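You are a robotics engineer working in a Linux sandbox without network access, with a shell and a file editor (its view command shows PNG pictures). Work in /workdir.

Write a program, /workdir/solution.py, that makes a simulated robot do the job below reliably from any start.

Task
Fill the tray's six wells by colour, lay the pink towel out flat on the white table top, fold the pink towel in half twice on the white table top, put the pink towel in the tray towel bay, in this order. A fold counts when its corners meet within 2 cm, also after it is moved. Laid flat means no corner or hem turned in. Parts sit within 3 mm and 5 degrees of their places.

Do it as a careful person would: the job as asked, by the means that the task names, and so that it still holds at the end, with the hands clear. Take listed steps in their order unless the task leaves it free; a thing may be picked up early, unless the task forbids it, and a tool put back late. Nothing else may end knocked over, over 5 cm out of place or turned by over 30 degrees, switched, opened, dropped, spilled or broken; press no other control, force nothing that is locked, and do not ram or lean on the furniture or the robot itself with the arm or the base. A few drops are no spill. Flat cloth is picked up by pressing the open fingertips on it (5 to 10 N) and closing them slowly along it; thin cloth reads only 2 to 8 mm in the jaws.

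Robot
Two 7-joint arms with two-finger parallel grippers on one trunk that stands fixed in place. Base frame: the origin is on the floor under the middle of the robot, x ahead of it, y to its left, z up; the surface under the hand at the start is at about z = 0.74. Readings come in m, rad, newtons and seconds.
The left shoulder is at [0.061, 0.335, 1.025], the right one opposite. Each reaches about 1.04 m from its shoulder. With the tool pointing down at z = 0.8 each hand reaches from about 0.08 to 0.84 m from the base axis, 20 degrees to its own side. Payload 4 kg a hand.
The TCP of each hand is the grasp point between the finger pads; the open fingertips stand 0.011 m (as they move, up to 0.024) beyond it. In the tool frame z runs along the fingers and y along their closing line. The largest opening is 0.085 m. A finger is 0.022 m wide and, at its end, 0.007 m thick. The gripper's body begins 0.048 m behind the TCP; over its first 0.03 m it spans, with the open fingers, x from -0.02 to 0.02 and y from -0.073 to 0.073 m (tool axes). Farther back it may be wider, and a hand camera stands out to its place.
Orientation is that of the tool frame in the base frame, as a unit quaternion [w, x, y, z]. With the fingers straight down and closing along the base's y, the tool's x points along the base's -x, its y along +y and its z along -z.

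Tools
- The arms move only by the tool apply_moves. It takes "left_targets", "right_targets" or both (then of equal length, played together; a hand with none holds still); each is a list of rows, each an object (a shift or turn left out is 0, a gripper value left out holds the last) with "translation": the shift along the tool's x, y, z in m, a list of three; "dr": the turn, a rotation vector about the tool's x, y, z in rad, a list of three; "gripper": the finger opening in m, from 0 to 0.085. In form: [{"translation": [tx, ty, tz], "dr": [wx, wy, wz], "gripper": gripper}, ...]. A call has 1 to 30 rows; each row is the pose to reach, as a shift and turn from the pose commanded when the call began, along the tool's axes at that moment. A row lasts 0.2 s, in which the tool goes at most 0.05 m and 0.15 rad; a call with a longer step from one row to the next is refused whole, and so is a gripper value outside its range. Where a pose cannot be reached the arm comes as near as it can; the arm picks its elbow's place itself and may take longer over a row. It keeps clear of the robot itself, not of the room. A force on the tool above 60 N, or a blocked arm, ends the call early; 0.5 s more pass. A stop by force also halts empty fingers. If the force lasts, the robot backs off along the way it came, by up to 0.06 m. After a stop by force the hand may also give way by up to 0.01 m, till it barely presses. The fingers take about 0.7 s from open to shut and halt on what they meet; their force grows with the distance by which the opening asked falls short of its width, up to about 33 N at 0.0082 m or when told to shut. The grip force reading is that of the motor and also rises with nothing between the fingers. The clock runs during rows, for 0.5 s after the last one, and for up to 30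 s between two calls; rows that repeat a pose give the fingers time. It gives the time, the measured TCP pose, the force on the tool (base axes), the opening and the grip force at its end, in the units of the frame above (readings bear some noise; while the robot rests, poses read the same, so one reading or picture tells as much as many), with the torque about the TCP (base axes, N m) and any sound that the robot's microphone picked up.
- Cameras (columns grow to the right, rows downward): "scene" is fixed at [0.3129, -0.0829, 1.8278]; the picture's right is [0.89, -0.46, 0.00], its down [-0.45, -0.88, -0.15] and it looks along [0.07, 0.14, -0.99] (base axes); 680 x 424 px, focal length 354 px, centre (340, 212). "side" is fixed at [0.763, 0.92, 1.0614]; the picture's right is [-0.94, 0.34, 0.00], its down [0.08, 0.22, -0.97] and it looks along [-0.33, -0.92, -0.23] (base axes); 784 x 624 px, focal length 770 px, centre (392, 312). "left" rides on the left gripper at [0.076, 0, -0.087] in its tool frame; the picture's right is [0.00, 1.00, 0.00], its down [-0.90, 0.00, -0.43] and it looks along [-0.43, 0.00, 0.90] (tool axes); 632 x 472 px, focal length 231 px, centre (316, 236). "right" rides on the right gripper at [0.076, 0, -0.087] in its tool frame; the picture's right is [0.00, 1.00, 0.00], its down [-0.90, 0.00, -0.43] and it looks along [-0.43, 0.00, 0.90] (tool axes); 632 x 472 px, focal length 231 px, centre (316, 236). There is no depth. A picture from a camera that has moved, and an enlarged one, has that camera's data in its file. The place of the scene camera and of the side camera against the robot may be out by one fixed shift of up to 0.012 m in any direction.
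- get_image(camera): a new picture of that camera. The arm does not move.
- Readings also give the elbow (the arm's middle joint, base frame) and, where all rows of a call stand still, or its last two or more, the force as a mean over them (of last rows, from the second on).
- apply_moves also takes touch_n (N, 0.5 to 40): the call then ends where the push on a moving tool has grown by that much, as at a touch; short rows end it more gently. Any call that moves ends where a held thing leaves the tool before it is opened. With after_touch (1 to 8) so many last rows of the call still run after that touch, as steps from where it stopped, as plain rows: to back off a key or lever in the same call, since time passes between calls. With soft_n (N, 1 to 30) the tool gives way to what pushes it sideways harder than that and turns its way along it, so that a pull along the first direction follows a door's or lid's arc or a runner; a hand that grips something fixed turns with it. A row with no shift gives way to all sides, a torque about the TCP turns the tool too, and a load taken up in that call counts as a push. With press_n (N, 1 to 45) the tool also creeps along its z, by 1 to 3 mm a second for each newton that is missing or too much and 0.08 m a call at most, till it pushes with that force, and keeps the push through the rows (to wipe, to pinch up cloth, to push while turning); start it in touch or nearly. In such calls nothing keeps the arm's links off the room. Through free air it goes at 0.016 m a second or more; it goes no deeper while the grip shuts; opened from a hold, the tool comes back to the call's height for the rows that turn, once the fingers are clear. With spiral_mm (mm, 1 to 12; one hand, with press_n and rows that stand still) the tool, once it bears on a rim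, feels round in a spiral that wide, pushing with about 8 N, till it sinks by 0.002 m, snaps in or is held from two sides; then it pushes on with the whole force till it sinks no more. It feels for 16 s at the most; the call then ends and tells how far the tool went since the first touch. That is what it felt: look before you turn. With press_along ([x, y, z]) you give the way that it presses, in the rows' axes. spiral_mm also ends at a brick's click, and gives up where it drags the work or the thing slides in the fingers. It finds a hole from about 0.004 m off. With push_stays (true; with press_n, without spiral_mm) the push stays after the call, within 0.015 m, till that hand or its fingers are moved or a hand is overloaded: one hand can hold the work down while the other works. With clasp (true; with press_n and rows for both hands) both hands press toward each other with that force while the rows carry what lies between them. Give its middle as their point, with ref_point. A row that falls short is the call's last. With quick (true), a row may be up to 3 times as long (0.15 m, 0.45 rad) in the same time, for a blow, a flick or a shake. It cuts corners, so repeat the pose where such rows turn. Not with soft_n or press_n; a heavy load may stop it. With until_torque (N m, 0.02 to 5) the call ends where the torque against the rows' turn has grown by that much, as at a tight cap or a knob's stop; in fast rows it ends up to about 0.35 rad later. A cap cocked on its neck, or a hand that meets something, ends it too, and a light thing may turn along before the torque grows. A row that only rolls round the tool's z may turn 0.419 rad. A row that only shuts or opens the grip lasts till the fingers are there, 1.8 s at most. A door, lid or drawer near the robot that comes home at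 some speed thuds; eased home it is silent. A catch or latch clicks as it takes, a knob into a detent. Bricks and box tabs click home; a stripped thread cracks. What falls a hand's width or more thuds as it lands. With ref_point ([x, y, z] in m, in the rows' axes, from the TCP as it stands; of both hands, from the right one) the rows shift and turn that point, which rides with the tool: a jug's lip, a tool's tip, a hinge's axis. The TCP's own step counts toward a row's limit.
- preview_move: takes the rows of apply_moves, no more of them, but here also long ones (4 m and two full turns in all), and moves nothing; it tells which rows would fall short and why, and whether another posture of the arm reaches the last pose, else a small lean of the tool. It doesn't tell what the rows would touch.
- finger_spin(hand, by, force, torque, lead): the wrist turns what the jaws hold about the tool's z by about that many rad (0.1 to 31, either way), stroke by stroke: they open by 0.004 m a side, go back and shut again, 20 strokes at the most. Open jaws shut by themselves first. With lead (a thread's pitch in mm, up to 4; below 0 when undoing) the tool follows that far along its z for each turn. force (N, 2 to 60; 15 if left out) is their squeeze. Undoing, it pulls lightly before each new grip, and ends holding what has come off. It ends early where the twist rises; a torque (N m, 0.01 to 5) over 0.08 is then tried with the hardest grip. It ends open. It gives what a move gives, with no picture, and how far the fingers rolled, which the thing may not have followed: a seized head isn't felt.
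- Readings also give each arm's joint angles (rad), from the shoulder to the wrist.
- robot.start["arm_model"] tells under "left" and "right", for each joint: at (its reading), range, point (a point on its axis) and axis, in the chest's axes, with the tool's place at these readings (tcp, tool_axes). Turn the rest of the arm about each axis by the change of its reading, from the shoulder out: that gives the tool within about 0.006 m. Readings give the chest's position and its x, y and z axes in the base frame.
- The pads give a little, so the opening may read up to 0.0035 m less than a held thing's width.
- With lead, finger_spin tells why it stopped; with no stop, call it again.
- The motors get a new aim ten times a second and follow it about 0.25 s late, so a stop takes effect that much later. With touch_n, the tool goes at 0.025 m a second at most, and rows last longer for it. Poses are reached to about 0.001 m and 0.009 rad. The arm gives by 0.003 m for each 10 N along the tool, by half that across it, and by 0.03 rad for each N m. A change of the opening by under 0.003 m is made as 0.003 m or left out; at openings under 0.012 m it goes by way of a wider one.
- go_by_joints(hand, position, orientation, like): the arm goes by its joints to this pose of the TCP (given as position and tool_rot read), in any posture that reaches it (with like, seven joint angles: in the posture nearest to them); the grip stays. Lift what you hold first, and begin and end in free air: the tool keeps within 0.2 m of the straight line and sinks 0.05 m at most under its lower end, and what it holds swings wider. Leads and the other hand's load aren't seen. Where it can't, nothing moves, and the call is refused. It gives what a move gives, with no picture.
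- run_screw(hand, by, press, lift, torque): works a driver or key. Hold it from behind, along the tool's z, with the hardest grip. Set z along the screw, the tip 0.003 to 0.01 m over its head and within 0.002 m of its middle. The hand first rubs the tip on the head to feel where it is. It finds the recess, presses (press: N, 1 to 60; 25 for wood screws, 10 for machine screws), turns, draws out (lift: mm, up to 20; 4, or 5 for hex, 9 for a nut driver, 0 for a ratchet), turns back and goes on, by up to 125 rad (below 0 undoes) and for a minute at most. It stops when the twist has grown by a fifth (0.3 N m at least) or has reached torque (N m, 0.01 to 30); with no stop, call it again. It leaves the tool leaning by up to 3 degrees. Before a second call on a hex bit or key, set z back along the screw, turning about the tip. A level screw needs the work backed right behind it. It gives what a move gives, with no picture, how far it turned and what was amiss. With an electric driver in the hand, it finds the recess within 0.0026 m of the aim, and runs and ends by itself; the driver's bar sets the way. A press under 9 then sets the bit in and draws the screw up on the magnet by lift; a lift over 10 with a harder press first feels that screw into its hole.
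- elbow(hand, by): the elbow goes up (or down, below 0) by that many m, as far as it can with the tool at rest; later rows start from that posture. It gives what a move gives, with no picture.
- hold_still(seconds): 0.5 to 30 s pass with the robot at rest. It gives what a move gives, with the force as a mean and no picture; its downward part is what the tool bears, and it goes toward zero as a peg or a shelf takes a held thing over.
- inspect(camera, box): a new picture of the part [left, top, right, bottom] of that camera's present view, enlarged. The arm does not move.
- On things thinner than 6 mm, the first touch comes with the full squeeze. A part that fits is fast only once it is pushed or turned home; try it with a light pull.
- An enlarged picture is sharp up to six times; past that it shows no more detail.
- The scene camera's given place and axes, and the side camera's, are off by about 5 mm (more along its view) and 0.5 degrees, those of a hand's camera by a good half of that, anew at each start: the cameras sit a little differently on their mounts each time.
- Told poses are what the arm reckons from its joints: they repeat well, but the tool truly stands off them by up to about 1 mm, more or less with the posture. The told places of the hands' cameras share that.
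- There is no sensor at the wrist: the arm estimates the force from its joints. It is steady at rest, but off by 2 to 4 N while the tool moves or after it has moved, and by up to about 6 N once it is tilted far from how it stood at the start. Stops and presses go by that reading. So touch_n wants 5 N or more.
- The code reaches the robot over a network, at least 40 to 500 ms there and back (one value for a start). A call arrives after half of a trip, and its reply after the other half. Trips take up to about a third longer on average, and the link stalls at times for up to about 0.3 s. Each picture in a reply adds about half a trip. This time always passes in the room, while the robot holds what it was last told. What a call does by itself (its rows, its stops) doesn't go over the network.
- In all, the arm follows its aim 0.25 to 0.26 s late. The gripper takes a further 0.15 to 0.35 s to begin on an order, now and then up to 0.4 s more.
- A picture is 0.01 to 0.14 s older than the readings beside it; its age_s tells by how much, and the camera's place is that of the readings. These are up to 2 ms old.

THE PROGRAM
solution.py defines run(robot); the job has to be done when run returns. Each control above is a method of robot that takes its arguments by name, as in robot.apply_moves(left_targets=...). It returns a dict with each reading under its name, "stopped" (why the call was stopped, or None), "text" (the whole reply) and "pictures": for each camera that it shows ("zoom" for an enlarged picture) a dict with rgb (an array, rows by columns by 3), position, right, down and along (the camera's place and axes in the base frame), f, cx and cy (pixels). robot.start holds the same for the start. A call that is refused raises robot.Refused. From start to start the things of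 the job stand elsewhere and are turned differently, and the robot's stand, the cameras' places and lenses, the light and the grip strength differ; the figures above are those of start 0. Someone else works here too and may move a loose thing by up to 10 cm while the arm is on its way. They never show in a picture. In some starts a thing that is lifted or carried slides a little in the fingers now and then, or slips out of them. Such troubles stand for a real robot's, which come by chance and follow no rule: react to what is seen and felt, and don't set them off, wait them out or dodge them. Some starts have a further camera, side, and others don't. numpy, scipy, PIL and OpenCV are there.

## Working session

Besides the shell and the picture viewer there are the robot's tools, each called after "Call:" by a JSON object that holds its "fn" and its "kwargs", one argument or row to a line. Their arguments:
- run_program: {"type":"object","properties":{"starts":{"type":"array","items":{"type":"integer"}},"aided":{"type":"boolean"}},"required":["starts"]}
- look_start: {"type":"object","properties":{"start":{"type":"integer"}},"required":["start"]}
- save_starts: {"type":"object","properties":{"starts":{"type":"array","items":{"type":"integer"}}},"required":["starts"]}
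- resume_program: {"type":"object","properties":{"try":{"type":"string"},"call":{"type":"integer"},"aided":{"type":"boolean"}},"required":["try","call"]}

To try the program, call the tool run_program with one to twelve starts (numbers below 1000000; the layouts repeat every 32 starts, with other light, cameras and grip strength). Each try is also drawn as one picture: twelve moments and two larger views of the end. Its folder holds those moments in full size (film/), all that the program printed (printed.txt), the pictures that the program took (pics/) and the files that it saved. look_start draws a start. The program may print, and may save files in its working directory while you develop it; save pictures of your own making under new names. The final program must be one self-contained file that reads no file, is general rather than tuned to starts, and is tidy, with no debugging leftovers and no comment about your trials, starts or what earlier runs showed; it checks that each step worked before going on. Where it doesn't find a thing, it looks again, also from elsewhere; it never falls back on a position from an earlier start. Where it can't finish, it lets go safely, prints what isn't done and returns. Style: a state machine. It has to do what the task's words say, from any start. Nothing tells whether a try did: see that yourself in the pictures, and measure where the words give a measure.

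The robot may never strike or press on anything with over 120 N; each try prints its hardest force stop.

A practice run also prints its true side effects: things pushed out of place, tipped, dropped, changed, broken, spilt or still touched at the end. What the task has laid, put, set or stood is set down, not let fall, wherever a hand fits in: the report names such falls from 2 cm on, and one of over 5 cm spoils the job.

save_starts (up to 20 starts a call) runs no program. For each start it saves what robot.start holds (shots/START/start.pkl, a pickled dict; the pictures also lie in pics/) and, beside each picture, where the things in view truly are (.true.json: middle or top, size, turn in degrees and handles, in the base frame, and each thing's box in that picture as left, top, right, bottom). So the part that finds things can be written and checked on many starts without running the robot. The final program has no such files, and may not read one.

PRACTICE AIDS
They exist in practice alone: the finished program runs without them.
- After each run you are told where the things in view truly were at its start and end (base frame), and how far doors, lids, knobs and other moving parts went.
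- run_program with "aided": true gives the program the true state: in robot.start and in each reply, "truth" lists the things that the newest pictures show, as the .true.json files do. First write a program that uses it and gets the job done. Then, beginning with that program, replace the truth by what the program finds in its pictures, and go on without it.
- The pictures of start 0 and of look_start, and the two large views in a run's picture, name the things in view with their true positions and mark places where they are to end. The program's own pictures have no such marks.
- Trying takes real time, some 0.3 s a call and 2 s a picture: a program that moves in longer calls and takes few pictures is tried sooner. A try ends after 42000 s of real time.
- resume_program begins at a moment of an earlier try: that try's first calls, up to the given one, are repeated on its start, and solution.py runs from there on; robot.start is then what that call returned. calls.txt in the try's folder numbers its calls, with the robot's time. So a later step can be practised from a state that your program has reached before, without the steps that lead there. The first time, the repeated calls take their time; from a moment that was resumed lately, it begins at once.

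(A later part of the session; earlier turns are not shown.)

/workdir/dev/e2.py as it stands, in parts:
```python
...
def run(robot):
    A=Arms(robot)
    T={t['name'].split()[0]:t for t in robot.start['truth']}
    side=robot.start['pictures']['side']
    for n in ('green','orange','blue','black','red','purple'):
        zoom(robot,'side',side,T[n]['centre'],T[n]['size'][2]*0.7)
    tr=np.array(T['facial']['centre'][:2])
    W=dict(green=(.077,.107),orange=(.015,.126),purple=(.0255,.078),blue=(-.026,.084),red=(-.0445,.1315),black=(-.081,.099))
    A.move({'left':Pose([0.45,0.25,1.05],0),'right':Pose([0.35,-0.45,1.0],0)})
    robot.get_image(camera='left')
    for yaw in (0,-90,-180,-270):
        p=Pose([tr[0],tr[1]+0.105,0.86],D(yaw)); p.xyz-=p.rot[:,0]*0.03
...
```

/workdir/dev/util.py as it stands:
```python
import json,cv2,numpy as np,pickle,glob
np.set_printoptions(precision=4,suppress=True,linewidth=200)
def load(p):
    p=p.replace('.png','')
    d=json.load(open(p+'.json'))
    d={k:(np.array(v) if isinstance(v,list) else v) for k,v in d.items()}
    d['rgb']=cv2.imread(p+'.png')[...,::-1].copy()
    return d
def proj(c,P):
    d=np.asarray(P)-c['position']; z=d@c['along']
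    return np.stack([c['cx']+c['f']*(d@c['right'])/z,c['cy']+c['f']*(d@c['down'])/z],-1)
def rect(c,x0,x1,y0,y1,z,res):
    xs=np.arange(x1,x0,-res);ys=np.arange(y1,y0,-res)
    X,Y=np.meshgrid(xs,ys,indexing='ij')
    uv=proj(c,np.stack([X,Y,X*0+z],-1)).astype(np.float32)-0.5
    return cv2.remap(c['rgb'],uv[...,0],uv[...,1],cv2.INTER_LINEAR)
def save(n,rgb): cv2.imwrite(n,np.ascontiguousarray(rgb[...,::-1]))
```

View /workdir/dev/m1.png

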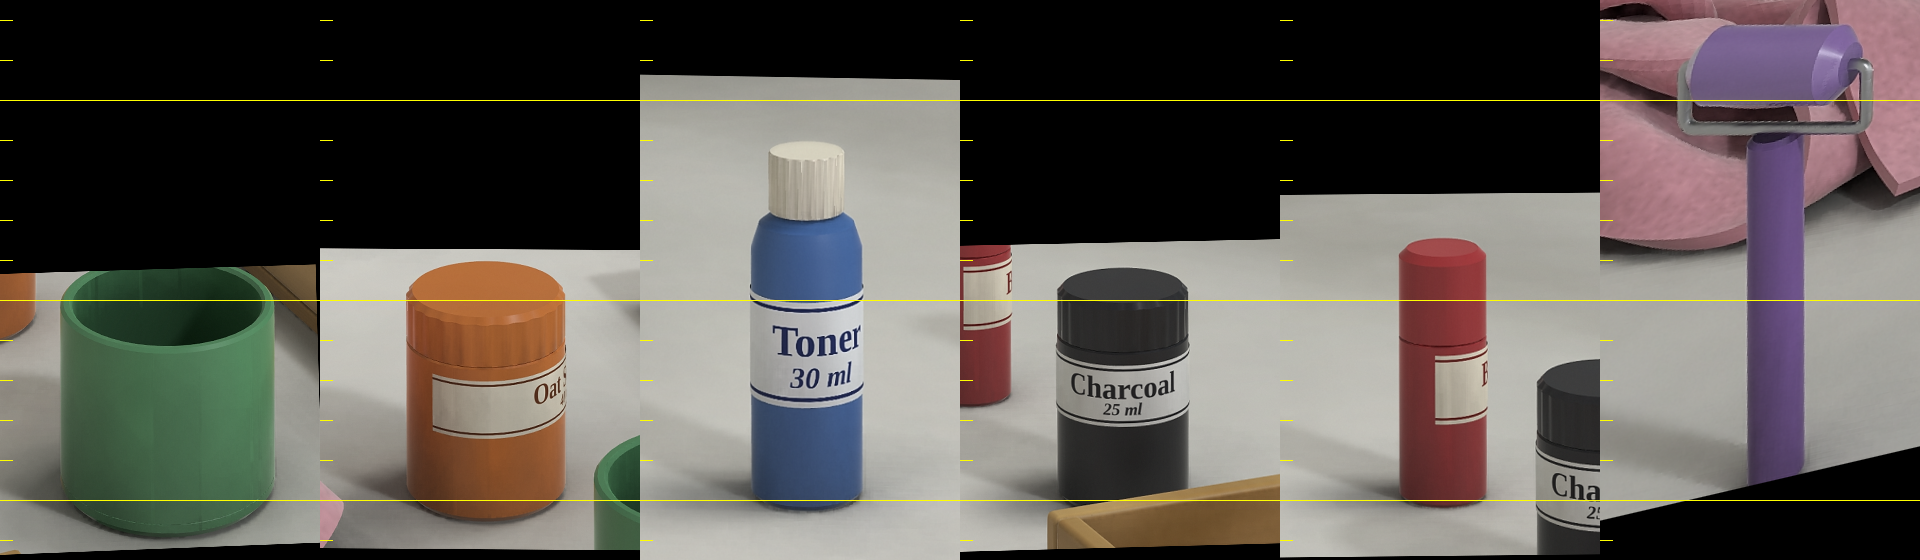

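```bash
mkdir -p /workdir/dev/src; cd /workdir/dev/src; cat > 00_head.py <<'E'
"""Fill the tray's wells by colour, lay the towel flat, fold it twice and put it in the bay.

The job is a state machine (see Job.STATES). Every place that a hand goes to is
measured in pictures of the present start; only the shapes and colours of the
things and the robot's own build are known beforehand. Units: m, rad, N, s.
"""
import functools
import itertools
import math
from dataclasses import dataclass

import cv2
import numpy as np
from scipy.optimize import least_squares
from scipy.spatial.transform import Rotation

HANDS = ("left", "right")
UP = np.array([0.0, 0.0, 1.0])
TABLE_Z = 0.74


class Setback(Exception):
    """A step did not work; the state machine decides how to go on."""


def unit(v):
    v = np.asarray(v, float)
    return v / np.maximum(np.linalg.norm(v, axis=-1, keepdims=True), 1e-12)


def norm(v):
    return np.linalg.norm(v, axis=-1)


def at_height(xy, z):
    xy = np.asarray(xy, float)[..., :2]
    return np.concatenate([xy, np.broadcast_to(z, xy.shape[:-1])[..., None]], -1)


def heading(angle):
    return np.stack([np.cos(angle), np.sin(angle)], -1)


def angle_of(v):
    return math.atan2(v[1], v[0])


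def left_of(v):
    """The level vector a quarter turn anticlockwise from v."""
    return np.stack([-v[..., 1], v[..., 0]], -1)


def nearest_turn(angle, to, period=2 * math.pi):
    """The angle, changed by whole periods to lie nearest to another."""
    return to + (angle - to + period / 2) % period - period / 2


def turn_about(rotvec):
    return Rotation.from_rotvec(rotvec).as_matrix()

E
cat > 10_motion.py <<'E'

# ------------------------------------------------------------------ the arms

TOOL_DOWN = np.diag([-1.0, 1.0, -1.0])
FULL_OPEN = 0.085
ROW_TIME = 0.2
MAX_ROWS = 30
WRIST_TO_TCP = 0.309
WRIST_RANGE = (0.262, 0.718)      # distance of the wrist from the shoulder
YAW_RANGE = math.radians(135)     # to either side of the last joint's middle


def tip_length(opening):
    """How far the fingertips stand beyond the TCP; they swing on links."""
    return math.sqrt(0.057 ** 2 - (opening / 2 - 0.006) ** 2) - 0.0327


def hand_boxes(opening):
    """The hand as boxes in the tool frame: an array of (low corner, high corner)."""
    gap, tip = opening / 2, tip_length(opening)
    finger = [((-0.011, gap, tip - 0.010), (0.011, gap + 0.008, tip)),
              ((-0.011, gap, tip - 0.036), (0.011, gap + 0.015, tip - 0.010)),
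              ((-0.020, max(gap - 0.015, 0), -0.05), (0.020, min(gap + 0.042, 0.074), tip - 0.036))]
    mirrored = [((a[0], -b[1], a[2]), (b[0], -a[1], b[2])) for a, b in finger]
    rest = [((-0.022, -0.074, -0.085), (0.022, 0.074, -0.048)),
            ((-0.047, -0.047, -0.300), (0.047, 0.047, -0.075)),
            ((-0.072, -0.018, -0.115), (-0.030, 0.018, -0.072)),
            ((0.040, -0.020, -0.125), (0.105, 0.020, -0.072))]
    return np.array(finger + mirrored + rest)


class Pose:
    """A place of the TCP. The tool points down, turned by yaw about the vertical
    (not wrapped), then leant so that the fingers point along the level vector lean."""

    def __init__(self, xyz, yaw, lean=(0.0, 0.0), grip=None):
        self.xyz = np.array(xyz, float)
        self.yaw = float(yaw)
        self.lean = np.array(lean, float)
        self.grip = grip

    @classmethod
    def of(cls, xyz, rot, near_yaw):
        z = rot[:, 2]
        lean = unit(z[:2]) * math.atan2(norm(z[:2]), -z[2])
        level = turn_about([lean[1], -lean[0], 0.0]).T @ rot @ TOOL_DOWN
        return cls(xyz, nearest_turn(angle_of(level[:, 0]), near_yaw), lean)

    @functools.cached_property
    def rot(self):
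        return turn_about([self.lean[1], -self.lean[0], 0.0]) @ turn_about(UP * self.yaw) @ TOOL_DOWN

    def but(self, xyz=None, z=None, by=0.0, yaw=None, lean=None, grip=None):
        xyz = self.xyz if xyz is None else xyz
        return Pose((xyz if z is None else at_height(xyz, z)) + np.asarray(by),
                    self.yaw if yaw is None else yaw, self.lean if lean is None else lean, grip)

    def towards(self, other, share):
        return Pose(self.xyz + share * (other.xyz - self.xyz), self.yaw + share * (other.yaw - self.yaw),
                    self.lean + share * (other.lean - self.lean), other.grip)

    def turn_to(self, other):
        return math.hypot(other.yaw - self.yaw, norm(other.lean - self.lean))

    def clearance(self, opening, points):
        """The distance of each point from the hand."""
        local = ((points - self.xyz) @ self.rot)[:, None]
        boxes = hand_boxes(opening)
        return norm(np.maximum(np.maximum(boxes[:, 0] - local, local - boxes[:, 1]), 0)).min(1)


class Arms:
    """Moves the hands along paths of poses and keeps their latest readings."""

    def __init__(self, robot):
        self.robot = robot
        self.reading = robot.start
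        chest = np.array(robot.start["chest position"])
        self.shoulder = {h: chest + robot.start["arm_model"][h]["point"][1] for h in HANDS}
        self.opening = {h: FULL_OPEN for h in HANDS}
        self.aim = {}
        for h in HANDS:
            self.forget_aim(h)

    def pose(self, hand):
        """The measured pose."""
        w, x, y, z = self.reading[hand + "_tool_rot"]
        near = self.aim[hand].yaw if hand in self.aim else self.yaw_by_joints(hand)
        return Pose.of(self.reading[hand + "_position"], Rotation.from_quat([x, y, z, w]).as_matrix(), near)

    def yaw_by_joints(self, hand):
        roll = self.reading[hand + "_joint angles"][6] * (-1 if hand == "left" else 1)
        return self.middle_yaw(hand, self.reading[hand + "_position"]) + roll

    def forget_aim(self, hand):
        self.aim.pop(hand, None)
        self.aim[hand] = self.pose(hand)

    def width(self, hand):
        return self.reading[hand + "_grip_width"]

    def middle_yaw(self, hand, xy):
        """The yaw at which the last joint is in the middle of its range."""
        return angle_of(np.asarray(xy)[:2] - self.shoulder[hand][:2]) - math.pi

    def reaches(self, hand, pose):
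        wrist = pose.xyz - WRIST_TO_TCP * pose.rot[:, 2]
        return (WRIST_RANGE[0] <= norm(wrist - self.shoulder[hand]) <= WRIST_RANGE[1]
                and abs(pose.yaw - self.middle_yaw(hand, wrist)) <= YAW_RANGE)

    def leant_into_reach(self, hand, pose):
        """The pose, leant as little as it takes for the arm to get there."""
        outward = unit((pose.xyz - self.shoulder[hand])[:2])
        for lean in sorted(np.arange(-0.5, 1.1, 0.04), key=abs):
            leant = pose.but(lean=pose.lean + lean * outward, grip=pose.grip)
            if self.reaches(hand, leant):
                return leant
        return pose

    def move(self, paths, speed=0.24, rest=0, **options):
        """Goes through the poses given for each hand, all hands in step. Returns why
        it was stopped, or None; a pose that is not reached counts as a stop."""
        tracks = self._tracks({h: p if isinstance(p, list) else [p] for h, p in paths.items()}, speed, rest)
        count = len(next(iter(tracks.values())))
        start = 0
        while start < count:
            end = start + 1
            while end < min(count, start + MAX_ROWS) and all(
                    self.aim[h].turn_to(t[end]) < 2.9 for h, t in tracks.items()):
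                end += 1
            stopped = self._play({h: t[start:end] for h, t in tracks.items()}, options)
            if stopped:
                return stopped
            start = end
        return None

    def _tracks(self, paths, speed, rest):
        tracks = {h: [] for h in paths}
        last = {h: self.aim[h] for h in paths}
        for goals in zip(*paths.values()):
            goals = dict(zip(paths, goals))
            rows = max(max(norm(g.xyz - last[h].xyz) / (speed * ROW_TIME), last[h].turn_to(g) / 0.14)
                       for h, g in goals.items())
            rows = max(1, math.ceil(rows))
            for h, goal in goals.items():
                tracks[h] += [last[h].towards(goal, (i + 1) / rows) for i in range(rows)]
            last = goals
        return {h: t + t[-1:] * rest for h, t in tracks.items()}

    def _play(self, tracks, options):
        targets = {}
        for h, track in tracks.items():
            aim = self.aim[h]
            rows = targets[h + "_targets"] = []
            for pose in track:
                rows.append({"translation": (aim.rot.T @ (pose.xyz - aim.xyz)).tolist(),
                             "dr": Rotation.from_matrix(aim.rot.T @ pose.rot).as_rotvec().tolist()})
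                if pose.grip is not None:
                    rows[-1]["gripper"] = self.opening[h] = float(np.clip(pose.grip, 0, FULL_OPEN))
        self.reading = self.robot.apply_moves(**targets, **options)
        stopped = self.reading["stopped"]
        if not stopped and "out of reach" in self.reading["text"]:
            stopped = "out of reach"
        for h, track in tracks.items():
            measured = self.pose(h) if stopped else Pose.of(self.pose(h).xyz, self.pose(h).rot, track[-1].yaw)
            settled = not stopped and not options and norm(measured.xyz - track[-1].xyz) < 0.002
            self.aim[h] = track[-1].towards(measured, 0.3 if settled else 1.0)
        return stopped

    def go(self, paths, **options):
        """A move that has to get to its end."""
        stopped = self.move(paths, **options)
        if stopped:
            raise Setback("a move was stopped: " + stopped)

    def grip(self, hand, opening):
        return self.move({hand: self.aim[hand].but(grip=opening)})

    def swing(self, hand, pose):
        """Goes through free air by the joints and ends with the elbow up."""
        side = -1 if hand == "left" else 1
        middle = self.middle_yaw(hand, pose.xyz)
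        like = [side * (middle + math.pi), 0.5, 0.0, 1.5, 0.0, 1.1, side * (pose.yaw - middle)]
        x, y, z, w = Rotation.from_matrix(pose.rot).as_quat().tolist()
        try:
            self.reading = self.robot.go_by_joints(hand=hand, position=pose.xyz.tolist(),
                                                   orientation=[w, x, y, z], like=like)
        except self.robot.Refused as refusal:
            raise Setback(f"the {hand} arm finds no way: {refusal}") from None
        self.forget_aim(hand)

E
cat > 20_vision.py <<'E'

# ------------------------------------------------------------------ the cameras

# Hue (degrees) and saturation of the log colour ratios, after white balance.
COLOURS = {"green": ((140, 200), (0.30, 9.0)), "orange": ((50, 71), (0.88, 9.0)),
           "red": ((10, 42), (0.72, 9.0)), "blue": ((222, 262), (0.36, 9.0)),
           "purple": ((265, 318), (0.22, 9.0)), "wood": ((58, 88), (0.36, 0.88)),
           "pink": ((-14, 38), (0.19, 0.72))}


def colour_terms(rgb, white):
    """Hue, saturation and log brightness of pixels, against the table's white."""
    r, g, b = np.moveaxis(np.log((rgb + 2.0) / (white + 2.0)), -1, 0)
    across, along = r - g, 1.155 * ((r + g) / 2 - b)
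    return (np.degrees(np.arctan2(along, across)) + 30) % 360 - 30, np.hypot(across, along), (r + g + b) / 3


def has_colour(terms, colour):
    hue, saturation, brightness = terms
    if colour == "black":
        return (brightness < -0.9) & (saturation < 0.36)
    (hue_from, hue_to), (low, high) = COLOURS[colour]
    return (hue > hue_from) & (hue < hue_to) & (saturation > low) & (saturation < high)


class View:
    """One picture with its camera. mount is the camera's own small shift and turn."""

    def __init__(self, picture, white, mount=np.zeros(6)):
        self.rgb = cv2.GaussianBlur(picture["rgb"].astype(np.float32), (0, 0), 0.8)
        self.height, self.width = self.rgb.shape[:2]
        self.f = picture["f"]
        self.centre = np.array([picture["cx"], picture["cy"]], float)
        self.told_place = np.array(picture["position"], float)
        self.told_axes = np.array([picture["right"], picture["down"], picture["along"]], float).T
        self.white = white
        self.hidden = np.zeros((self.height, self.width), np.uint8)
        self.remount(mount)

    def remount(self, mount):
        self.place = self.told_place + self.told_axes @ mount[:3]
        self.axes = self.told_axes @ turn_about(mount[3:])

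    def project(self, points):
        local = (points - self.place) @ self.axes
        return self.centre + self.f * local[..., :2] / np.maximum(local[..., 2:], 1e-3)

    def rays(self, pixels):
        return at_height((pixels - self.centre) / self.f, 1.0) @ self.axes.T

    def on_level(self, pixels, z):
        rays = self.rays(pixels)
        return self.place + rays * (z - self.place[2]) / np.minimum(rays[..., 2:], -1e-3)

    def sample(self, image, pixels, outside=0.0):
        """Values of an image of this view at pixels (any shape that ends in 2)."""
        flat = np.clip(pixels.reshape(-1, 2) - 0.5, -9, 9999).astype(np.float32)
        flat = np.pad(flat, ((0, -len(flat) % 512), (0, 0))).reshape(-1, 512, 2)
        values = cv2.remap(image, flat, None, cv2.INTER_LINEAR, borderValue=(outside,) * 4)
        return values.reshape(-1, *image.shape[2:])[:pixels.size // 2].reshape(*pixels.shape[:-1], *image.shape[2:])

    def sees(self, pixels):
        return self.sample(self.hidden, pixels, outside=255) == 0

    def hide(self, points, margin=0):
        """Marks the outline of a convex thing in front of the camera as not to be used."""
        hull = cv2.convexHull(np.clip(self.project(points), -2e4, 2e4).astype(np.int32))
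        cv2.fillConvexPoly(self.hidden, hull, 255)
        if margin:
            cv2.polylines(self.hidden, [hull], True, 255, 2 * margin)

    def hide_hand(self, pose, opening):
        for box in hand_boxes(opening)[:-1]:
            corners = np.array(list(itertools.product(*np.maximum(box, [-1, -1, -0.09]).T)))
            points = pose.xyz + corners @ pose.rot.T
            if ((points - self.place) @ self.axes[:, 2]).min() > 0.005:
                self.hide(points, margin=round(self.f * 0.025))

    @functools.cached_property
    def terms(self):
        return colour_terms(self.rgb, self.white)

    def mask(self, colour):
        return (has_colour(self.terms, colour) & (self.hidden == 0)).astype(np.float32)

    def balance(self, table_z):
        """Takes the white from the bare table, where enough of it is in view."""
        pixels = np.stack(np.meshgrid(np.arange(4, self.width, 8), np.arange(4, self.height, 8)), -1) + 0.5
        ground = self.on_level(pixels, table_z)
        rgb = self.sample(self.rgb, pixels)
        bare = self.sees(pixels) & (np.abs(ground[..., 0] - 0.58) < 0.3) & (np.abs(ground[..., 1]) < 0.45)
        if self.white is None:
            bare &= rgb.max(-1) < 1.45 * rgb.min(-1)
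            self.white = np.median(rgb[bare] if bare.sum() > 50 else rgb.reshape(-1, 3), 0)
        _, saturation, brightness = colour_terms(rgb, self.white)
        bare &= (saturation < 0.15) & (brightness > -0.6)
        if bare.mean() > 0.12:
            self.white = np.median(rgb[bare], 0)

    def edges(self, colour, pixels, normals, reach):
        """Looks along the outward normals for where the colour ends. Returns how far
        from the pixels that is, whether an edge was found, and whether one could be."""
        half = max(3, round(self.f / 230))
        steps = np.arange(-reach - 2 * half, reach + 2 * half + 1)
        line = pixels[:, None] + steps[:, None] * normals[:, None]
        aside = left_of(normals)[:, None] * half / 3
        rgb = sum(self.sample(self.rgb, line + k * aside) for k in (-1, 0, 1)) / 3
        seen = self.sees(line)
        inside = np.cumsum(has_colour(colour_terms(rgb, self.white), colour), 1)
        index = np.arange(2 * half, len(steps) - 2 * half)
        drop = (2 * inside[:, index] - inside[:, index - half] - inside[:, index + half]) / half
        best = (drop - 0.25 * np.abs(steps[index]) / reach).argmax(1)
        rows = np.arange(len(pixels))
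        window = (rows[:, None], index[best][:, None] + np.arange(-half, half + 2))
        near = rgb[window]
        contrast = near[:, 0] - near[:, -1]
        share = ((near - near[:, -1:]) * contrast[:, None]).sum(-1) / (contrast ** 2).sum(-1, keepdims=True).clip(1)
        offset = steps[index[best]] - half - 0.5 + share.clip(0, 1).sum(1)
        found = (drop[rows, best] > 0.6) & seen[window].all(1) & (norm(contrast) > 10)
        return offset, found, seen[:, len(steps) // 2]


class Eyes:
    """Takes pictures with the hand cameras and the scene camera."""

    def __init__(self, robot, arms):
        self.robot, self.arms = robot, arms
        self.table_z = TABLE_Z
        self.mount = {h: np.zeros(6) for h in (*HANDS, "scene")}
        self.whole = {}

    def _view(self, camera, picture):
        view = View(picture, self.whole[camera].white if camera in self.whole else None, self.mount[camera])
        if camera in HANDS:
            view.hide_hand(self.arms.pose(camera), self.arms.width(camera))
        return view

    def look(self, camera):
        view = self._view(camera, self.robot.get_image(camera=camera)["pictures"][camera])
        view.balance(self.table_z)
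        self.whole[camera] = view
        return view

    def close_up(self, whole, camera, points, margin=12):
        """An enlarged picture of the points, from where the whole view was taken."""
        pixels = whole.project(np.asarray(points).reshape(-1, 3))
        size = np.array([whole.width, whole.height])
        span = size * np.clip(((np.ptp(pixels, axis=0) + 2 * margin) / size).max(), 1 / 5, 1)
        corner = np.clip((pixels.min(0) + pixels.max(0) - span) / 2, 0, size - span)
        box = [int(v) for v in (*corner, *(corner + span))]
        return self._view(camera, self.robot.inspect(camera=camera, box=box)["pictures"]["zoom"])


def resample(outline, count):
    """Evenly spaced places on a closed polygon: the edge each lies on and how far along it."""
    lengths = norm(np.roll(outline, -1, 0) - outline)
    ends = np.cumsum(lengths)
    at = (np.arange(count) + 0.5) / count * ends[-1]
    edge = np.searchsorted(ends, at)
    return edge, 1 - (ends[edge] - at) / lengths[edge]


def silhouette(view, pieces, count=110):
    """Points on the outline of convex pieces, and the outline's normals in the picture."""
    pixels = [view.project(p).astype(np.float32) for p in pieces]
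    hulls = [cv2.convexHull(p, returnPoints=False)[:, 0] for p in pixels]
    points, normals = [], []
    for k, (piece, flat, hull) in enumerate(zip(pieces, pixels, hulls)):
        edge, share = resample(flat[hull], count // len(pieces))
        a, b = hull[edge], np.roll(hull, -1)[edge]
        point = piece[a] + share[:, None] * (piece[b] - piece[a])
        normal = left_of(unit(flat[b] - flat[a]))
        normal *= np.sign(((flat[a] - flat[hull].mean(0)) * normal).sum(1, keepdims=True))
        free = [all(cv2.pointPolygonTest(pixels[j][hulls[j]], tuple(p), True) < -2
                    for j in range(len(pieces)) if j != k) for p in view.project(point).tolist()]
        points.append(point[free])
        normals.append(normal[free])
    return np.vstack(points), np.vstack(normals)


def fit_outline(view, outline, foot, rot, freedoms, reach):
    """Shifts and turns a rigid thing till its outline lies on the edges of its colours.

    outline(foot, rot) lists (colour, points, normals); each of the freedoms is a shift
    and a turn about the foot, as large as the doubt in it; reach is how far off the
    outline may be at first. Returns the new foot and rot and the share that fits."""
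    freedoms = np.asarray(freedoms, float)
    per_metre = view.f / norm(foot - view.place)
    fine = max(0.6, 0.00025 * per_metre)
    amounts = np.zeros(len(freedoms))
    fitting = 0.0
    for scale in (1.0, 1.0, 0.6, 0.35, 0.2, 0.1, 0.0):
        search = max(3, round(scale * reach * per_metre), round(4 * fine))
        twist = amounts @ freedoms
        origin = foot + twist[:3]
        slopes, offsets, visible = [], [], 0
        for colour, points, normals in outline(origin, turn_about(twist[3:]) @ rot):
            if len(points):
                pixels = view.project(points)
                offset, found, seen = view.edges(colour, pixels, normals, search)
                moved = points + 0.01 * (freedoms[:, None, :3] + np.cross(freedoms[:, None, 3:], points - origin))
                slopes.append((100 * (view.project(moved) - pixels) * normals).sum(-1).T[found])
                offsets.append(offset[found])
                visible += seen.sum()
        if sum(map(len, offsets)) < 8:
            return foot, rot, 0.0
        slopes, offsets = np.vstack(slopes), np.concatenate(offsets)
        step = np.zeros(len(freedoms))
        for width in np.geomspace(max(fine, search / 2), max(fine, search / 6), 4):
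            weights = 0.25 / width ** 2 / (1 + ((offsets - slopes @ step) / width) ** 2) ** 2
            step = np.linalg.solve((slopes.T * weights) @ slopes + np.eye(len(step)),
                                   (slopes.T * weights) @ offsets - amounts)
        amounts = amounts + step
        fitting = (np.abs(offsets - slopes @ step) < 2.5 * fine).sum() / max(visible, 20)
    twist = amounts @ freedoms
    return foot + twist[:3], turn_about(twist[3:]) @ rot, fitting


def shifts(directions, doubt):
    return [np.r_[np.asarray(d) * doubt, 0, 0, 0] for d in directions]


def turns(axes, doubt, pivot=np.zeros(3)):
    """Freedoms to turn about a pivot, which is given from the foot."""
    return [np.r_[np.cross(pivot, a), a] * doubt for a in axes]


LEVEL = np.eye(3)[:2]

E
cat > 30_things.py <<'E'

# ------------------------------------------------------------------ the parts and the tray

@dataclass(frozen=True)
class Kind:
    """A part's shape: radii at heights above its foot, as far as it has its colour."""
    colour: str
    profile: tuple
    height: float
    grip_at: float      # height of the place that is taken between the pads
    plain_at: tuple     # heights without a label

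    @property
    def radius(self):
        return max(r for r, _ in self.profile)

    @property
    def has_head(self):
        return self.colour == "purple"

    @property
    def grip_width(self):
        return 2 * (HEAD_RADIUS if self.has_head else self.radius)


HEAD_RADIUS, HEAD_AT, HEAD_HALF = 0.009, 0.104, 0.025
HEAD_PROFILE = ((0.005, -0.018), (0.009, -0.014), (0.009, 0.014), (0.005, 0.018))
KINDS = {k.colour: k for k in (
    Kind("green", ((.026, 0), (.027, .001), (.027, .045), (.026, .046)), .046, .037, (.008, .025, .042)),
    Kind("orange", ((.019, 0), (.020, .001), (.020, .0485), (.0185, .050)), .050, .038, (.006, .040, .048)),
    Kind("black", ((.0155, 0), (.0165, .001), (.0165, .0505), (.015, .052)), .052, .039, (.007, .042, .050)),
    Kind("red", ((.010, 0), (.011, .001), (.011, .0595), (.009, .062)), .062, .044, (.008, .045, .058)),
    Kind("blue", ((.013, 0), (.014, .001), (.014, .062), (.012, .069)), .086, .050, (.006, .016, .056)),
    Kind("purple", ((.005, 0), (.006, .001), (.006, .088)), .113, .100, (.030, .050, .070, .104)))}

TRAY_HEIGHT = 0.024
TRAY_FLOOR = 0.005
RING_WIDTH = 0.006
TRAY_HALF = np.array([0.109, 0.152])    # along the row of wells, and from the bay to the wells
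BAY_SHIFT = -0.044
BAY_HALF = 0.101
CIRCLE = heading(np.linspace(0, 2 * math.pi, 48, endpoint=False))


class Part:
    """A part at a place; the z of rot is its axis, the x that of the roller's head."""

    def __init__(self, kind, foot, rot=np.eye(3)):
        self.kind, self.foot, self.rot = kind, np.array(foot, float), rot

    def at(self, height):
        return self.foot + height * self.rot[:, 2]

    @property
    def tilt(self):
        return math.acos(np.clip(self.rot[2, 2], -1, 1))

    def pieces(self):
        pieces = [np.vstack([at_height(CIRCLE * r, z) for r, z in self.kind.profile])]
        if self.kind.has_head:
            head = np.vstack([at_height(CIRCLE * r, x) for r, x in HEAD_PROFILE])
            pieces.append(head[:, [2, 0, 1]] + UP * HEAD_AT)
        return [self.foot + p @ self.rot.T for p in pieces]

    def surface(self):
        """Points all over the part, for keeping clear of it."""
        kind = self.kind
        heights = np.linspace(0, kind.height, round(kind.height / 0.008))
        points = [at_height(CIRCLE[::3] * kind.radius, z) for z in heights]
        if kind.has_head:
            points += [at_height(CIRCLE[::6] * HEAD_RADIUS, x)[:, [2, 0, 1]] + UP * HEAD_AT
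                       for x in np.linspace(-HEAD_HALF, HEAD_HALF, 7)]
        return self.foot + np.vstack(points) @ self.rot.T

    def fitted(self, view, freedoms, reach):
        """The part as it fits the picture best, and the share of its outline that fits."""
        def outline(foot, rot):
            return [(self.kind.colour, *silhouette(view, Part(self.kind, foot, rot).pieces()))]
        foot, rot, share = fit_outline(view, outline, self.foot, self.rot, freedoms, reach)
        return Part(self.kind, foot, rot), share

    def overlap(self, view):
        """How well the part's outline and its colour cover each other near it, 0 to 1."""
        drawn = np.zeros(view.hidden.shape, np.uint8)
        for piece in self.pieces():
            cv2.fillConvexPoly(drawn, cv2.convexHull(np.clip(view.project(piece), -2e4, 2e4).astype(np.int32)), 1)
        rim = max(2, round(0.006 * view.f / norm(self.foot - view.place)))
        around = (cv2.dilate(drawn, np.ones((2 * rim + 1,) * 2)) > drawn) & (view.hidden == 0)
        inside = (drawn > 0) & (view.hidden == 0)
        mask = view.mask(self.kind.colour)
        return max(0.0, (mask[inside].sum() - mask[around].sum()) / max(inside.sum(), 0.5 * drawn.sum(), 1))


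def standing_scores(view, kind, feet):
    """For each foot, how much the view looks as if the part stood there (NaN if hidden)."""
    mask = view.mask(kind.colour)
    aside = at_height(left_of(unit((feet - view.place)[:, :2])), 0.0)[:, None]
    axis = feet[:, None] + np.outer(kind.plain_at, UP)
    inner = view.project(np.concatenate([axis + k * kind.radius * aside for k in (-0.5, 0, 0.5)], 1))
    outer = view.project(np.concatenate([axis[:, :3] + k * (kind.radius + 0.007) * aside for k in (-1, 1)], 1))
    scores = view.sample(mask, inner).mean(1) - view.sample(mask, outer).mean(1)
    return np.where(view.sees(inner).mean(1) > 0.8, scores, np.nan)


def find_standing(views, kind, feet):
    """The standing part among the given feet that the views agree on best, or None."""
    scores = np.array([standing_scores(v, kind, feet) for v in views])
    agreed = np.nansum(scores, 0) / (np.isfinite(scores).sum(0) + 0.3)
    best = agreed.argmax()
    if agreed[best] < 0.25:
        return None
    able = [v for v, s in zip(views, scores) if s[best] > 0.2]
    view = min(able, key=lambda v: norm(v.place - feet[best]) / v.f)
    spins = np.arange(0, math.pi, math.pi / 12) if kind.has_head else [0.0]
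    part = max((Part(kind, feet[best], turn_about(UP * s)) for s in spins),
               key=lambda p: sum(p.overlap(v) for v in able))
    part, _ = part.fitted(view, shifts(LEVEL, 0.006) + turns([UP], 0.3 * kind.has_head), 0.008)
    return part if part.overlap(view) > 0.3 else None


def grid(low, high, step):
    xs, ys = (np.arange(a, b, step) for a, b in zip(low, high))
    return np.stack(np.meshgrid(xs, ys, indexing="ij"), -1)


class Tray:
    """The tray: the middle of its top, its turn, and each well's place on it by colour."""

    def __init__(self, top, rot, wells):
        self.top, self.rot, self.wells = np.array(top, float), rot, wells

    def place(self, xy, z=0.0):
        return self.top + at_height(xy, z) @ self.rot.T

    def well(self, colour):
        return self.place(self.wells[colour])

    def ring(self, colour):
        return self.place(self.wells[colour] + CIRCLE * (KINDS[colour].radius + RING_WIDTH))

    def rings(self):
        return np.vstack([self.ring(c) for c in self.wells])

    def covers(self, points, margin=0.0):
        return (np.abs(((at_height(points, 0.0) - self.top) @ self.rot)[..., :2]) < TRAY_HALF + margin).all(-1)

    def ring_outline(self, view, colour):
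        points = self.ring(colour)
        pixels = view.project(points)
        normals = left_of(unit(np.roll(pixels, -1, 0) - np.roll(pixels, 1, 0)))
        return points, normals * np.sign(((pixels - pixels.mean(0)) * normals).sum())

    def fitted(self, view, reach, colours=None):
        """The tray as its rings fit the picture best, and the share of them that fits."""
        def outline(top, rot):
            return [(c, *Tray(top, rot, self.wells).ring_outline(view, c)) for c in colours or self.wells]
        middle = self.rings().mean(0) - self.top
        freedoms = shifts(LEVEL, reach) + turns([UP], 5 * reach, middle)
        top, rot, share = fit_outline(view, outline, self.top, self.rot, freedoms, reach)
        return Tray(top, rot, self.wells), share


def plan_map(views, colour, places, z):
    """For each place on a level, the share of the views that show the colour there."""
    shown = seen = 0
    for view in views:
        pixels = view.project(at_height(places, z))
        shown = shown + view.sample(view.mask(colour), pixels)
        seen = seen + view.sees(pixels)
    return (shown / np.maximum(seen, 1)).astype(np.float32)


def largest_patch(mask):
    count, labels, stats, _ = cv2.connectedComponentsWithStats(mask.astype(np.uint8))
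    return labels == 1 + stats[1:, cv2.CC_STAT_AREA].argmax() if count > 1 else np.zeros(mask.shape, bool)


def find_tray(views, table_z, wells=None):
    """The tray by its wood, and the wells by their coloured rings unless they are known."""
    step, top_z = 0.002, table_z + TRAY_HEIGHT
    places = grid((0.15, -0.5), (0.95, 0.7), step)
    wood = cv2.morphologyEx((plan_map(views, "wood", places, top_z) > 0.4).astype(np.uint8),
                            cv2.MORPH_CLOSE, np.ones((3, 3)))
    wood = largest_patch(wood)
    if wood.sum() < 50:
        return None
    middle, sides, degrees = cv2.minAreaRect((places[wood] * 1000).astype(np.float32))
    if np.abs(np.sort(sides) / 2000 - TRAY_HALF).max() > 0.012:
        return None
    rot = turn_about(UP * math.radians(degrees + (90 if sides[0] > sides[1] else 0)))
    tray = Tray(at_height(np.array(middle) / 1000, top_z), rot, wells or {})
    strip = grid((-TRAY_HALF[0], BAY_SHIFT + BAY_HALF), TRAY_HALF, step)

    def colours_on(spots):
        return {c: plan_map(views, c, tray.place(spots), top_z) for c in KINDS}
    ends = [colours_on(strip), colours_on(-strip)]
    amounts = [sum(np.sqrt(m.sum()) for m in end.values()) for end in ends]
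    if amounts[1] > amounts[0]:
        tray.rot = rot @ turn_about(UP * math.pi)
    if not wells:
        for colour, shown in ends[int(amounts[1] > amounts[0])].items():
            radius = (KINDS[colour].radius + RING_WIDTH) / step
            distance = norm(grid((-25, -25), (26, 26), 1))
            disc, around = distance < radius, np.abs(distance - radius - 2) < 1.5
            match = cv2.filter2D(shown, -1, disc / disc.sum() - around / around.sum(), borderType=cv2.BORDER_CONSTANT)
            if match.max() < 0.25:
                return None
            tray.wells[colour] = strip[np.unravel_index(match.argmax(), match.shape)]
    return tray


def calibrate(views, tray):
    """Finds the camera's seat on its mount, the tray's height and the wells' exact places
    from views of the rings from several sides. Returns mount, tray and the misfit."""
    colours = list(tray.wells)
    edges = []
    for view in views:
        pixels, which = [], []
        for k, colour in enumerate(colours):
            alone, share = tray.fitted(view, 0.007, [colour])
            points, normals = alone.ring_outline(view, colour)
            offset, found, _ = view.edges(colour, view.project(points), normals, 4)
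            if share > 0.5:
                pixels.append((view.project(points) + offset[:, None] * normals)[found])
                which += [k] * found.sum()
        if pixels:
            edges.append((view, np.vstack(pixels), np.array(which)))
    if len(edges) < 3 or len(set(np.concatenate([which for _, _, which in edges]))) < len(colours):
        raise Setback("the wells' rings are not seen well enough")
    radii = np.array([KINDS[c].radius + RING_WIDTH for c in colours])
    doubts = np.r_[[0.003] * 3, [0.006] * 3, 0.005, 0.0003, [0.01] * 2 * len(colours)]
    first = np.array([tray.well(c)[:2] for c in colours])

    def misfits(x):
        values = x * doubts
        centres = first + values[8:].reshape(-1, 2)
        result = []
        for view, pixels, which in edges:
            view.remount(values[:6])
            ground = view.on_level(pixels, tray.top[2] + values[6])[:, :2]
            result.append((norm(ground - centres[which]) - radii[which] - values[7]) / 0.0005)
        return np.concatenate(result + [x])
    solution = least_squares(misfits, np.zeros(len(doubts)), loss="soft_l1")
    values = solution.x * doubts
    centres = at_height(first + values[8:].reshape(-1, 2), 0.0)
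    shift = at_height((centres[:, :2] - first).mean(0), values[6])
    wells = dict(zip(colours, ((centres - at_height(tray.top + shift, 0.0)) @ tray.rot)[:, :2]))
    return values[:6], Tray(tray.top + shift, tray.rot, wells), 0.0005 * np.median(np.abs(solution.fun))

E
cd ..; cat > build.py <<'E'
import glob,sys
src=''.join(open(f).read() for f in sorted(glob.glob('/workdir/dev/src/*.py')))
open('/workdir/dev/sol.py','w').write(src)
if len(sys.argv)>1:
    open('/workdir/solution.py','w').write(src+''.join('\n\n'+open('/workdir/dev/'+a).read() for a in sys.argv[1:] if a!='final'))
E
python3 build.py; cat > t3.py <<'E'
from util import *
from sol import *
import time
def rq(q): return Rotation.from_quat([q[1],q[2],q[3],q[0]]).as_matrix()
MR=np.array([[0,1,0],[-.9027,0,-.4303],[-.4303,0,.9027]]).T
def view(path,white=None,mount=np.zeros(6),opening=0.085):
    p=load(path); v=View(p,white,mount)
    R=v.told_axes@MR.T; pose=Pose.of(v.told_place-R@[.0763,0,-.087],R,0); v.pose=pose
    v.hide_hand(pose,opening)
    if white is None: v.balance(.74)
    return v
def draw(v,parts=(),tray=None):
    im=v.rgb.astype(np.uint8).copy(); im[v.hidden>0,2]=110
    for p in parts:
        for q in v.project(silhouette(v,p.pieces())[0]): cv2.circle(im,tuple(int(x*16-8) for x in q),8,(255,255,0),-1,cv2.LINE_AA,4)
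    if tray:
        for q in v.project(tray.rings()): cv2.circle(im,tuple(int(x*16-8) for x in q),8,(0,255,255),-1,cv2.LINE_AA,4)
    return im
def tile(ims,cols):
    ims=ims+[ims[0]*0]*(-len(ims)%cols)
    return np.vstack([np.hstack(ims[i:i+cols]) for i in range(0,len(ims),cols)])
if __name__=='__main__':
    P='../runs/005_start0/pics/'
    v=view(P+'008_left'); t=time.time()
    tray=find_tray([v],.74); print(tray.top,tray.rot[0],tray.wells,time.time()-t)
    vs=[view(P+n+'_left',v.white) for n in('011','014','018','020')]
    t=time.time(); mount,tray,mis=calibrate(vs,tray); print(mount*1000,tray.top,tray.wells,mis,time.time()-t)
    print({c:tray.well(c) for c in tray.wells})
    for w in vs: print(tray.fitted(w,0.003)[0].top-tray.top,tray.fitted(w,0.003)[1])
    v.remount(mount)
    feet=at_height(grid((.24,-.3),(.95,.6),.004).reshape(-1,2),.74); feet=feet[~tray.covers(feet)]
    T={t['name'].split()[0]:t for t in json.load(open('../shots/0/pics/000_side.true.json'))['things']}
    parts=[]
    for c,k in KINDS.items():
        t=time.time();p=find_standing([v],k,feet); print(c,None if p is None else (p.foot[:2]-T[c]['centre'][:2],p.overlap(v)),time.time()-t)
        if p: parts.append(p)
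    ims=[draw(v,parts,tray),draw(vs[1],(),tray)]
    for c,a,b,d in(('green','026','030','034'),('orange','043','048','051'),('black','060','064','068'),('blue','094','098','102'),('purple','110','114','118')):
        k=KINDS[c];w=view(P+a+'_zoom',v.white,mount,min(.085,k.grip_width+.024))
        p=Part(k,at_height(T[c]['centre'],.74)+[.003,-.003,0],turn_about(UP*math.radians(T[c]['yaw']+8)))
        t=time.time();p,sh=p.fitted(w,shifts(LEVEL,.006)+turns([UP],.3*k.has_head),.008); print(c,'pre',(p.foot[:2]-T[c]['centre'][:2])*1000,round(sh,2),math.degrees(angle_of(p.rot[:,0])),time.time()-t,'in tool',w.pose.rot.T@(p.foot-w.pose.xyz)*1000)
        ims.append(draw(w,[p]))
        w=view(P+b+'_zoom',v.white,mount,k.grip_width); R=w.pose.rot
        fr=lambda R,p:shifts(R.T,.003)+turns([R[:,1]],.06,p.rot[:,2]*k.grip_at)
        q,sh=p.fitted(w,fr(R,p),.005); print('   held',R.T@(q.foot-w.pose.xyz)*1000,round(sh,2),math.degrees(q.tilt),q.foot[2])
        ims.append(draw(w,[q]))
        w2=view(P+d+'_zoom',v.white,mount,k.grip_width); R2=w2.pose.rot
        q=Part(k,w2.pose.xyz+R2@R.T@(q.foot-w.pose.xyz),R2@R.T@q.rot)
        q,sh=q.fitted(w2,fr(R2,q),.005); print('   over',R2.T@(q.foot-w2.pose.xyz)*1000,round(sh,2),math.degrees(q.tilt))
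        for pc in q.pieces(): w2.hide(pc,2)
        t2,sh=tray.fitted(w2,.005); print('   tray',t2.well(c),sh,'foot',q.foot)
        ims.append(draw(w2,[q],t2))
    save('m1.png',cv2.resize(tile(ims,5),None,fx=.64,fy=.64,interpolation=cv2.INTER_AREA))
E
python3 t3.py
```

```text
[0.345 0.321 0.764] [1. 0. 0.] {'green': array([0.071, 0.105]), 'orange': array([0.011, 0.123]), 'black': array([-0.087,  0.097]), 'red': array([-0.051,  0.129]), 'blue': array([-0.033,  0.081]), 'purple': array([0.019, 0.077])} 0.08814597129821777
[-2.5395 -4.33    0.3638 -0.4842 -4.3027 -1.7797] [0.3425 0.3176 0.7608] {'green': array([0.0716, 0.105 ]), 'orange': array([0.0093, 0.1237]), 'black': array([-0.0877,  0.097 ]), 'red': array([-0.0507,  0.1292]), 'blue': array([-0.0324,  0.0814]), 'purple': array([0.0198, 0.0757])} 0.00016020461950139 0.22917914390563965
{'green': array([0.4141, 0.4227, 0.7608]), 'orange': array([0.3518, 0.4413, 0.7608]), 'black': array([0.2548, 0.4146, 0.7608]), 'red': array([0.2918, 0.4469, 0.7608]), 'blue': array([0.3101, 0.3991, 0.7608]), 'purple': array([0.3623, 0.3933, 0.7608])}
[0.0001 0.0002 0.    ] 0.9444444444444444
[ 0. -0.  0.] 1.0
[-0.0001  0.0002  0.    ] 0.9895833333333334
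[ 0.     -0.0001  0.    ] 0.90625
green (array([-0.0039, -0.003 ]), np.float64(0.6949872557349193)) 0.09133601188659668
orange (array([-0.0024, -0.0009]), np.float64(0.4992679355783309)) 0.06351280212402344
black (array([ 0.004 , -0.0143]), np.float64(0.5504358655043586)) 0.061185598373413086
red (array([0.0018, 0.001 ]), np.float64(0.46859903381642515)) 0.08011269569396973
blue (array([0.0001, 0.0004]), np.float64(0.3701399688958009)) 0.0739436149597168
purple None 0.05861711502075195
green pre [-2.5637 -1.0045] 0.39 -101.0 0.014425277709960938 in tool [ 2.5951  0.0088 90.5596]
   held [ 3.5648 -0.465  46.6769] 0.23 0.3482331251542494 0.7392181960141792
   over [ 2.3838 -2.6249 47.7076] 0.35 0.7156627478311085
   tray [0.4141 0.4226 0.7608] 0.9487179487179487 foot [0.4158 0.4217 0.7762]
orange pre [-2.2462 -1.605 ] 0.3 -112.0 0.015847444534301758 in tool [ 2.646   0.6117 94.6558]
   held [ 2.6493 -0.6941 48.8383] 0.0 0.0 0.74
   over [ 2.6493 -0.6941 48.8383] 0.0 0.18475224107941568
   tray [0.356  0.442  0.7608] 0.9758064516129032 foot [0.3507 0.4428 0.7792]
black pre [-2.05   -1.3226] 0.33 164.0 0.012755870819091797 in tool [ 3.7241 -0.6694 96.0917]
   held [ 0.7823  0.0476 50.4916] 0.51 0.8213715564790597 0.7400824412287038
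   over [ 0.7823  0.0476 50.4916] 0.0 0.9858813418375224
   tray [0.2589 0.4172 0.7608] 0.967741935483871 foot [0.2577 0.4167 0.7791]
blue pre [-0.7166 -1.0424] 0.28 -170.0 0.013701915740966797 in tool [ -0.0404   0.8702 128.8722]
   held [ 1.4493  0.95   67.065 ] 0.43 0.08803506223179976 0.7394390680493103
   over [ 1.4493  0.95   67.065 ] 0.0 0.08788528344085149
   tray [0.3152 0.4008 0.7608] 0.84375 foot [0.3142 0.4032 0.778 ]
purple pre [-0.6288  0.2309] 0.44 144.06259379779388 0.016170740127563477 in tool [  1.3235   2.0635 156.4958]
   held [  0.6855   0.2979 112.3993] 0.79 0.20782631948692437 0.739191568327929
   over [ -0.7361   0.4878 112.402 ] 0.37 0.5855470823786546
   tray [0.3673 0.3944 0.7608] 0.7583892617449665 foot [0.3652 0.3965 0.7797]
```

View /workdir/dev/m1.png

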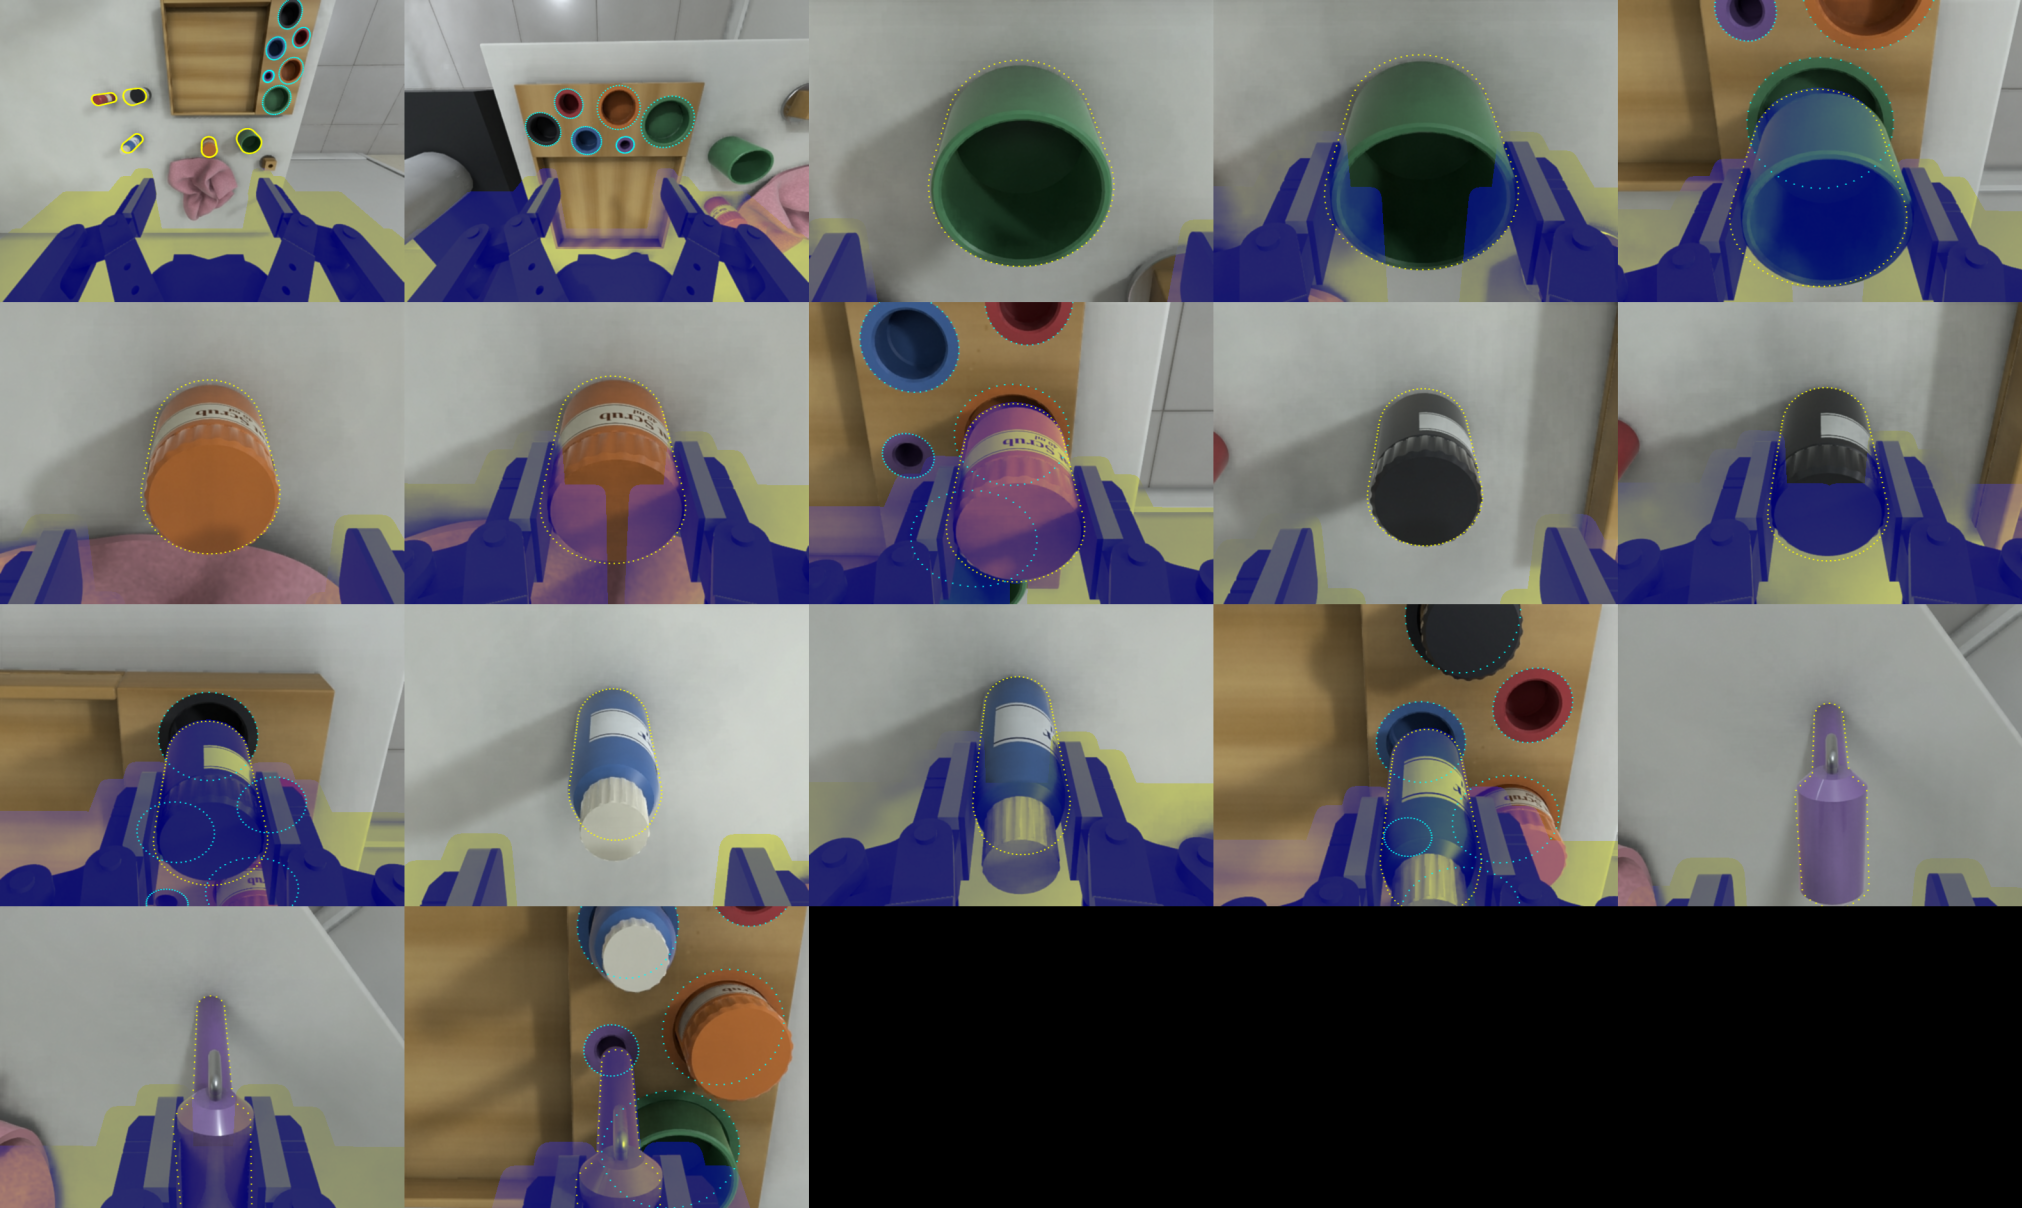

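```bash
cd /workdir/dev; cat > t4.py <<'E'
from t3 import *
P='../runs/005_start0/pics/'
v=view(P+'008_left')
ims=[]
for n in ('030','043','051','068','102'):
    w=view(P+n+'_zoom',v.white)
    h,s,l=w.terms
    sl=np.s_[80:340,180:460]
    g=np.sqrt((cv2.Sobel(w.rgb,-1,1,0)**2+cv2.Sobel(w.rgb,-1,0,1)**2).sum(-1))/8
    ims.append(np.vstack([w.rgb[sl].astype(np.uint8),cv2.applyColorMap((s[sl]*200).clip(0,255).astype(np.uint8),cv2.COLORMAP_TURBO)[...,::-1],np.repeat((g[sl]*12).clip(0,255).astype(np.uint8)[...,None],3,2)]))
save('m1.png',cv2.resize(np.hstack(ims),None,fx=1.4,fy=1.4))
E
python3 t4.py
```

```text
(no output)
```

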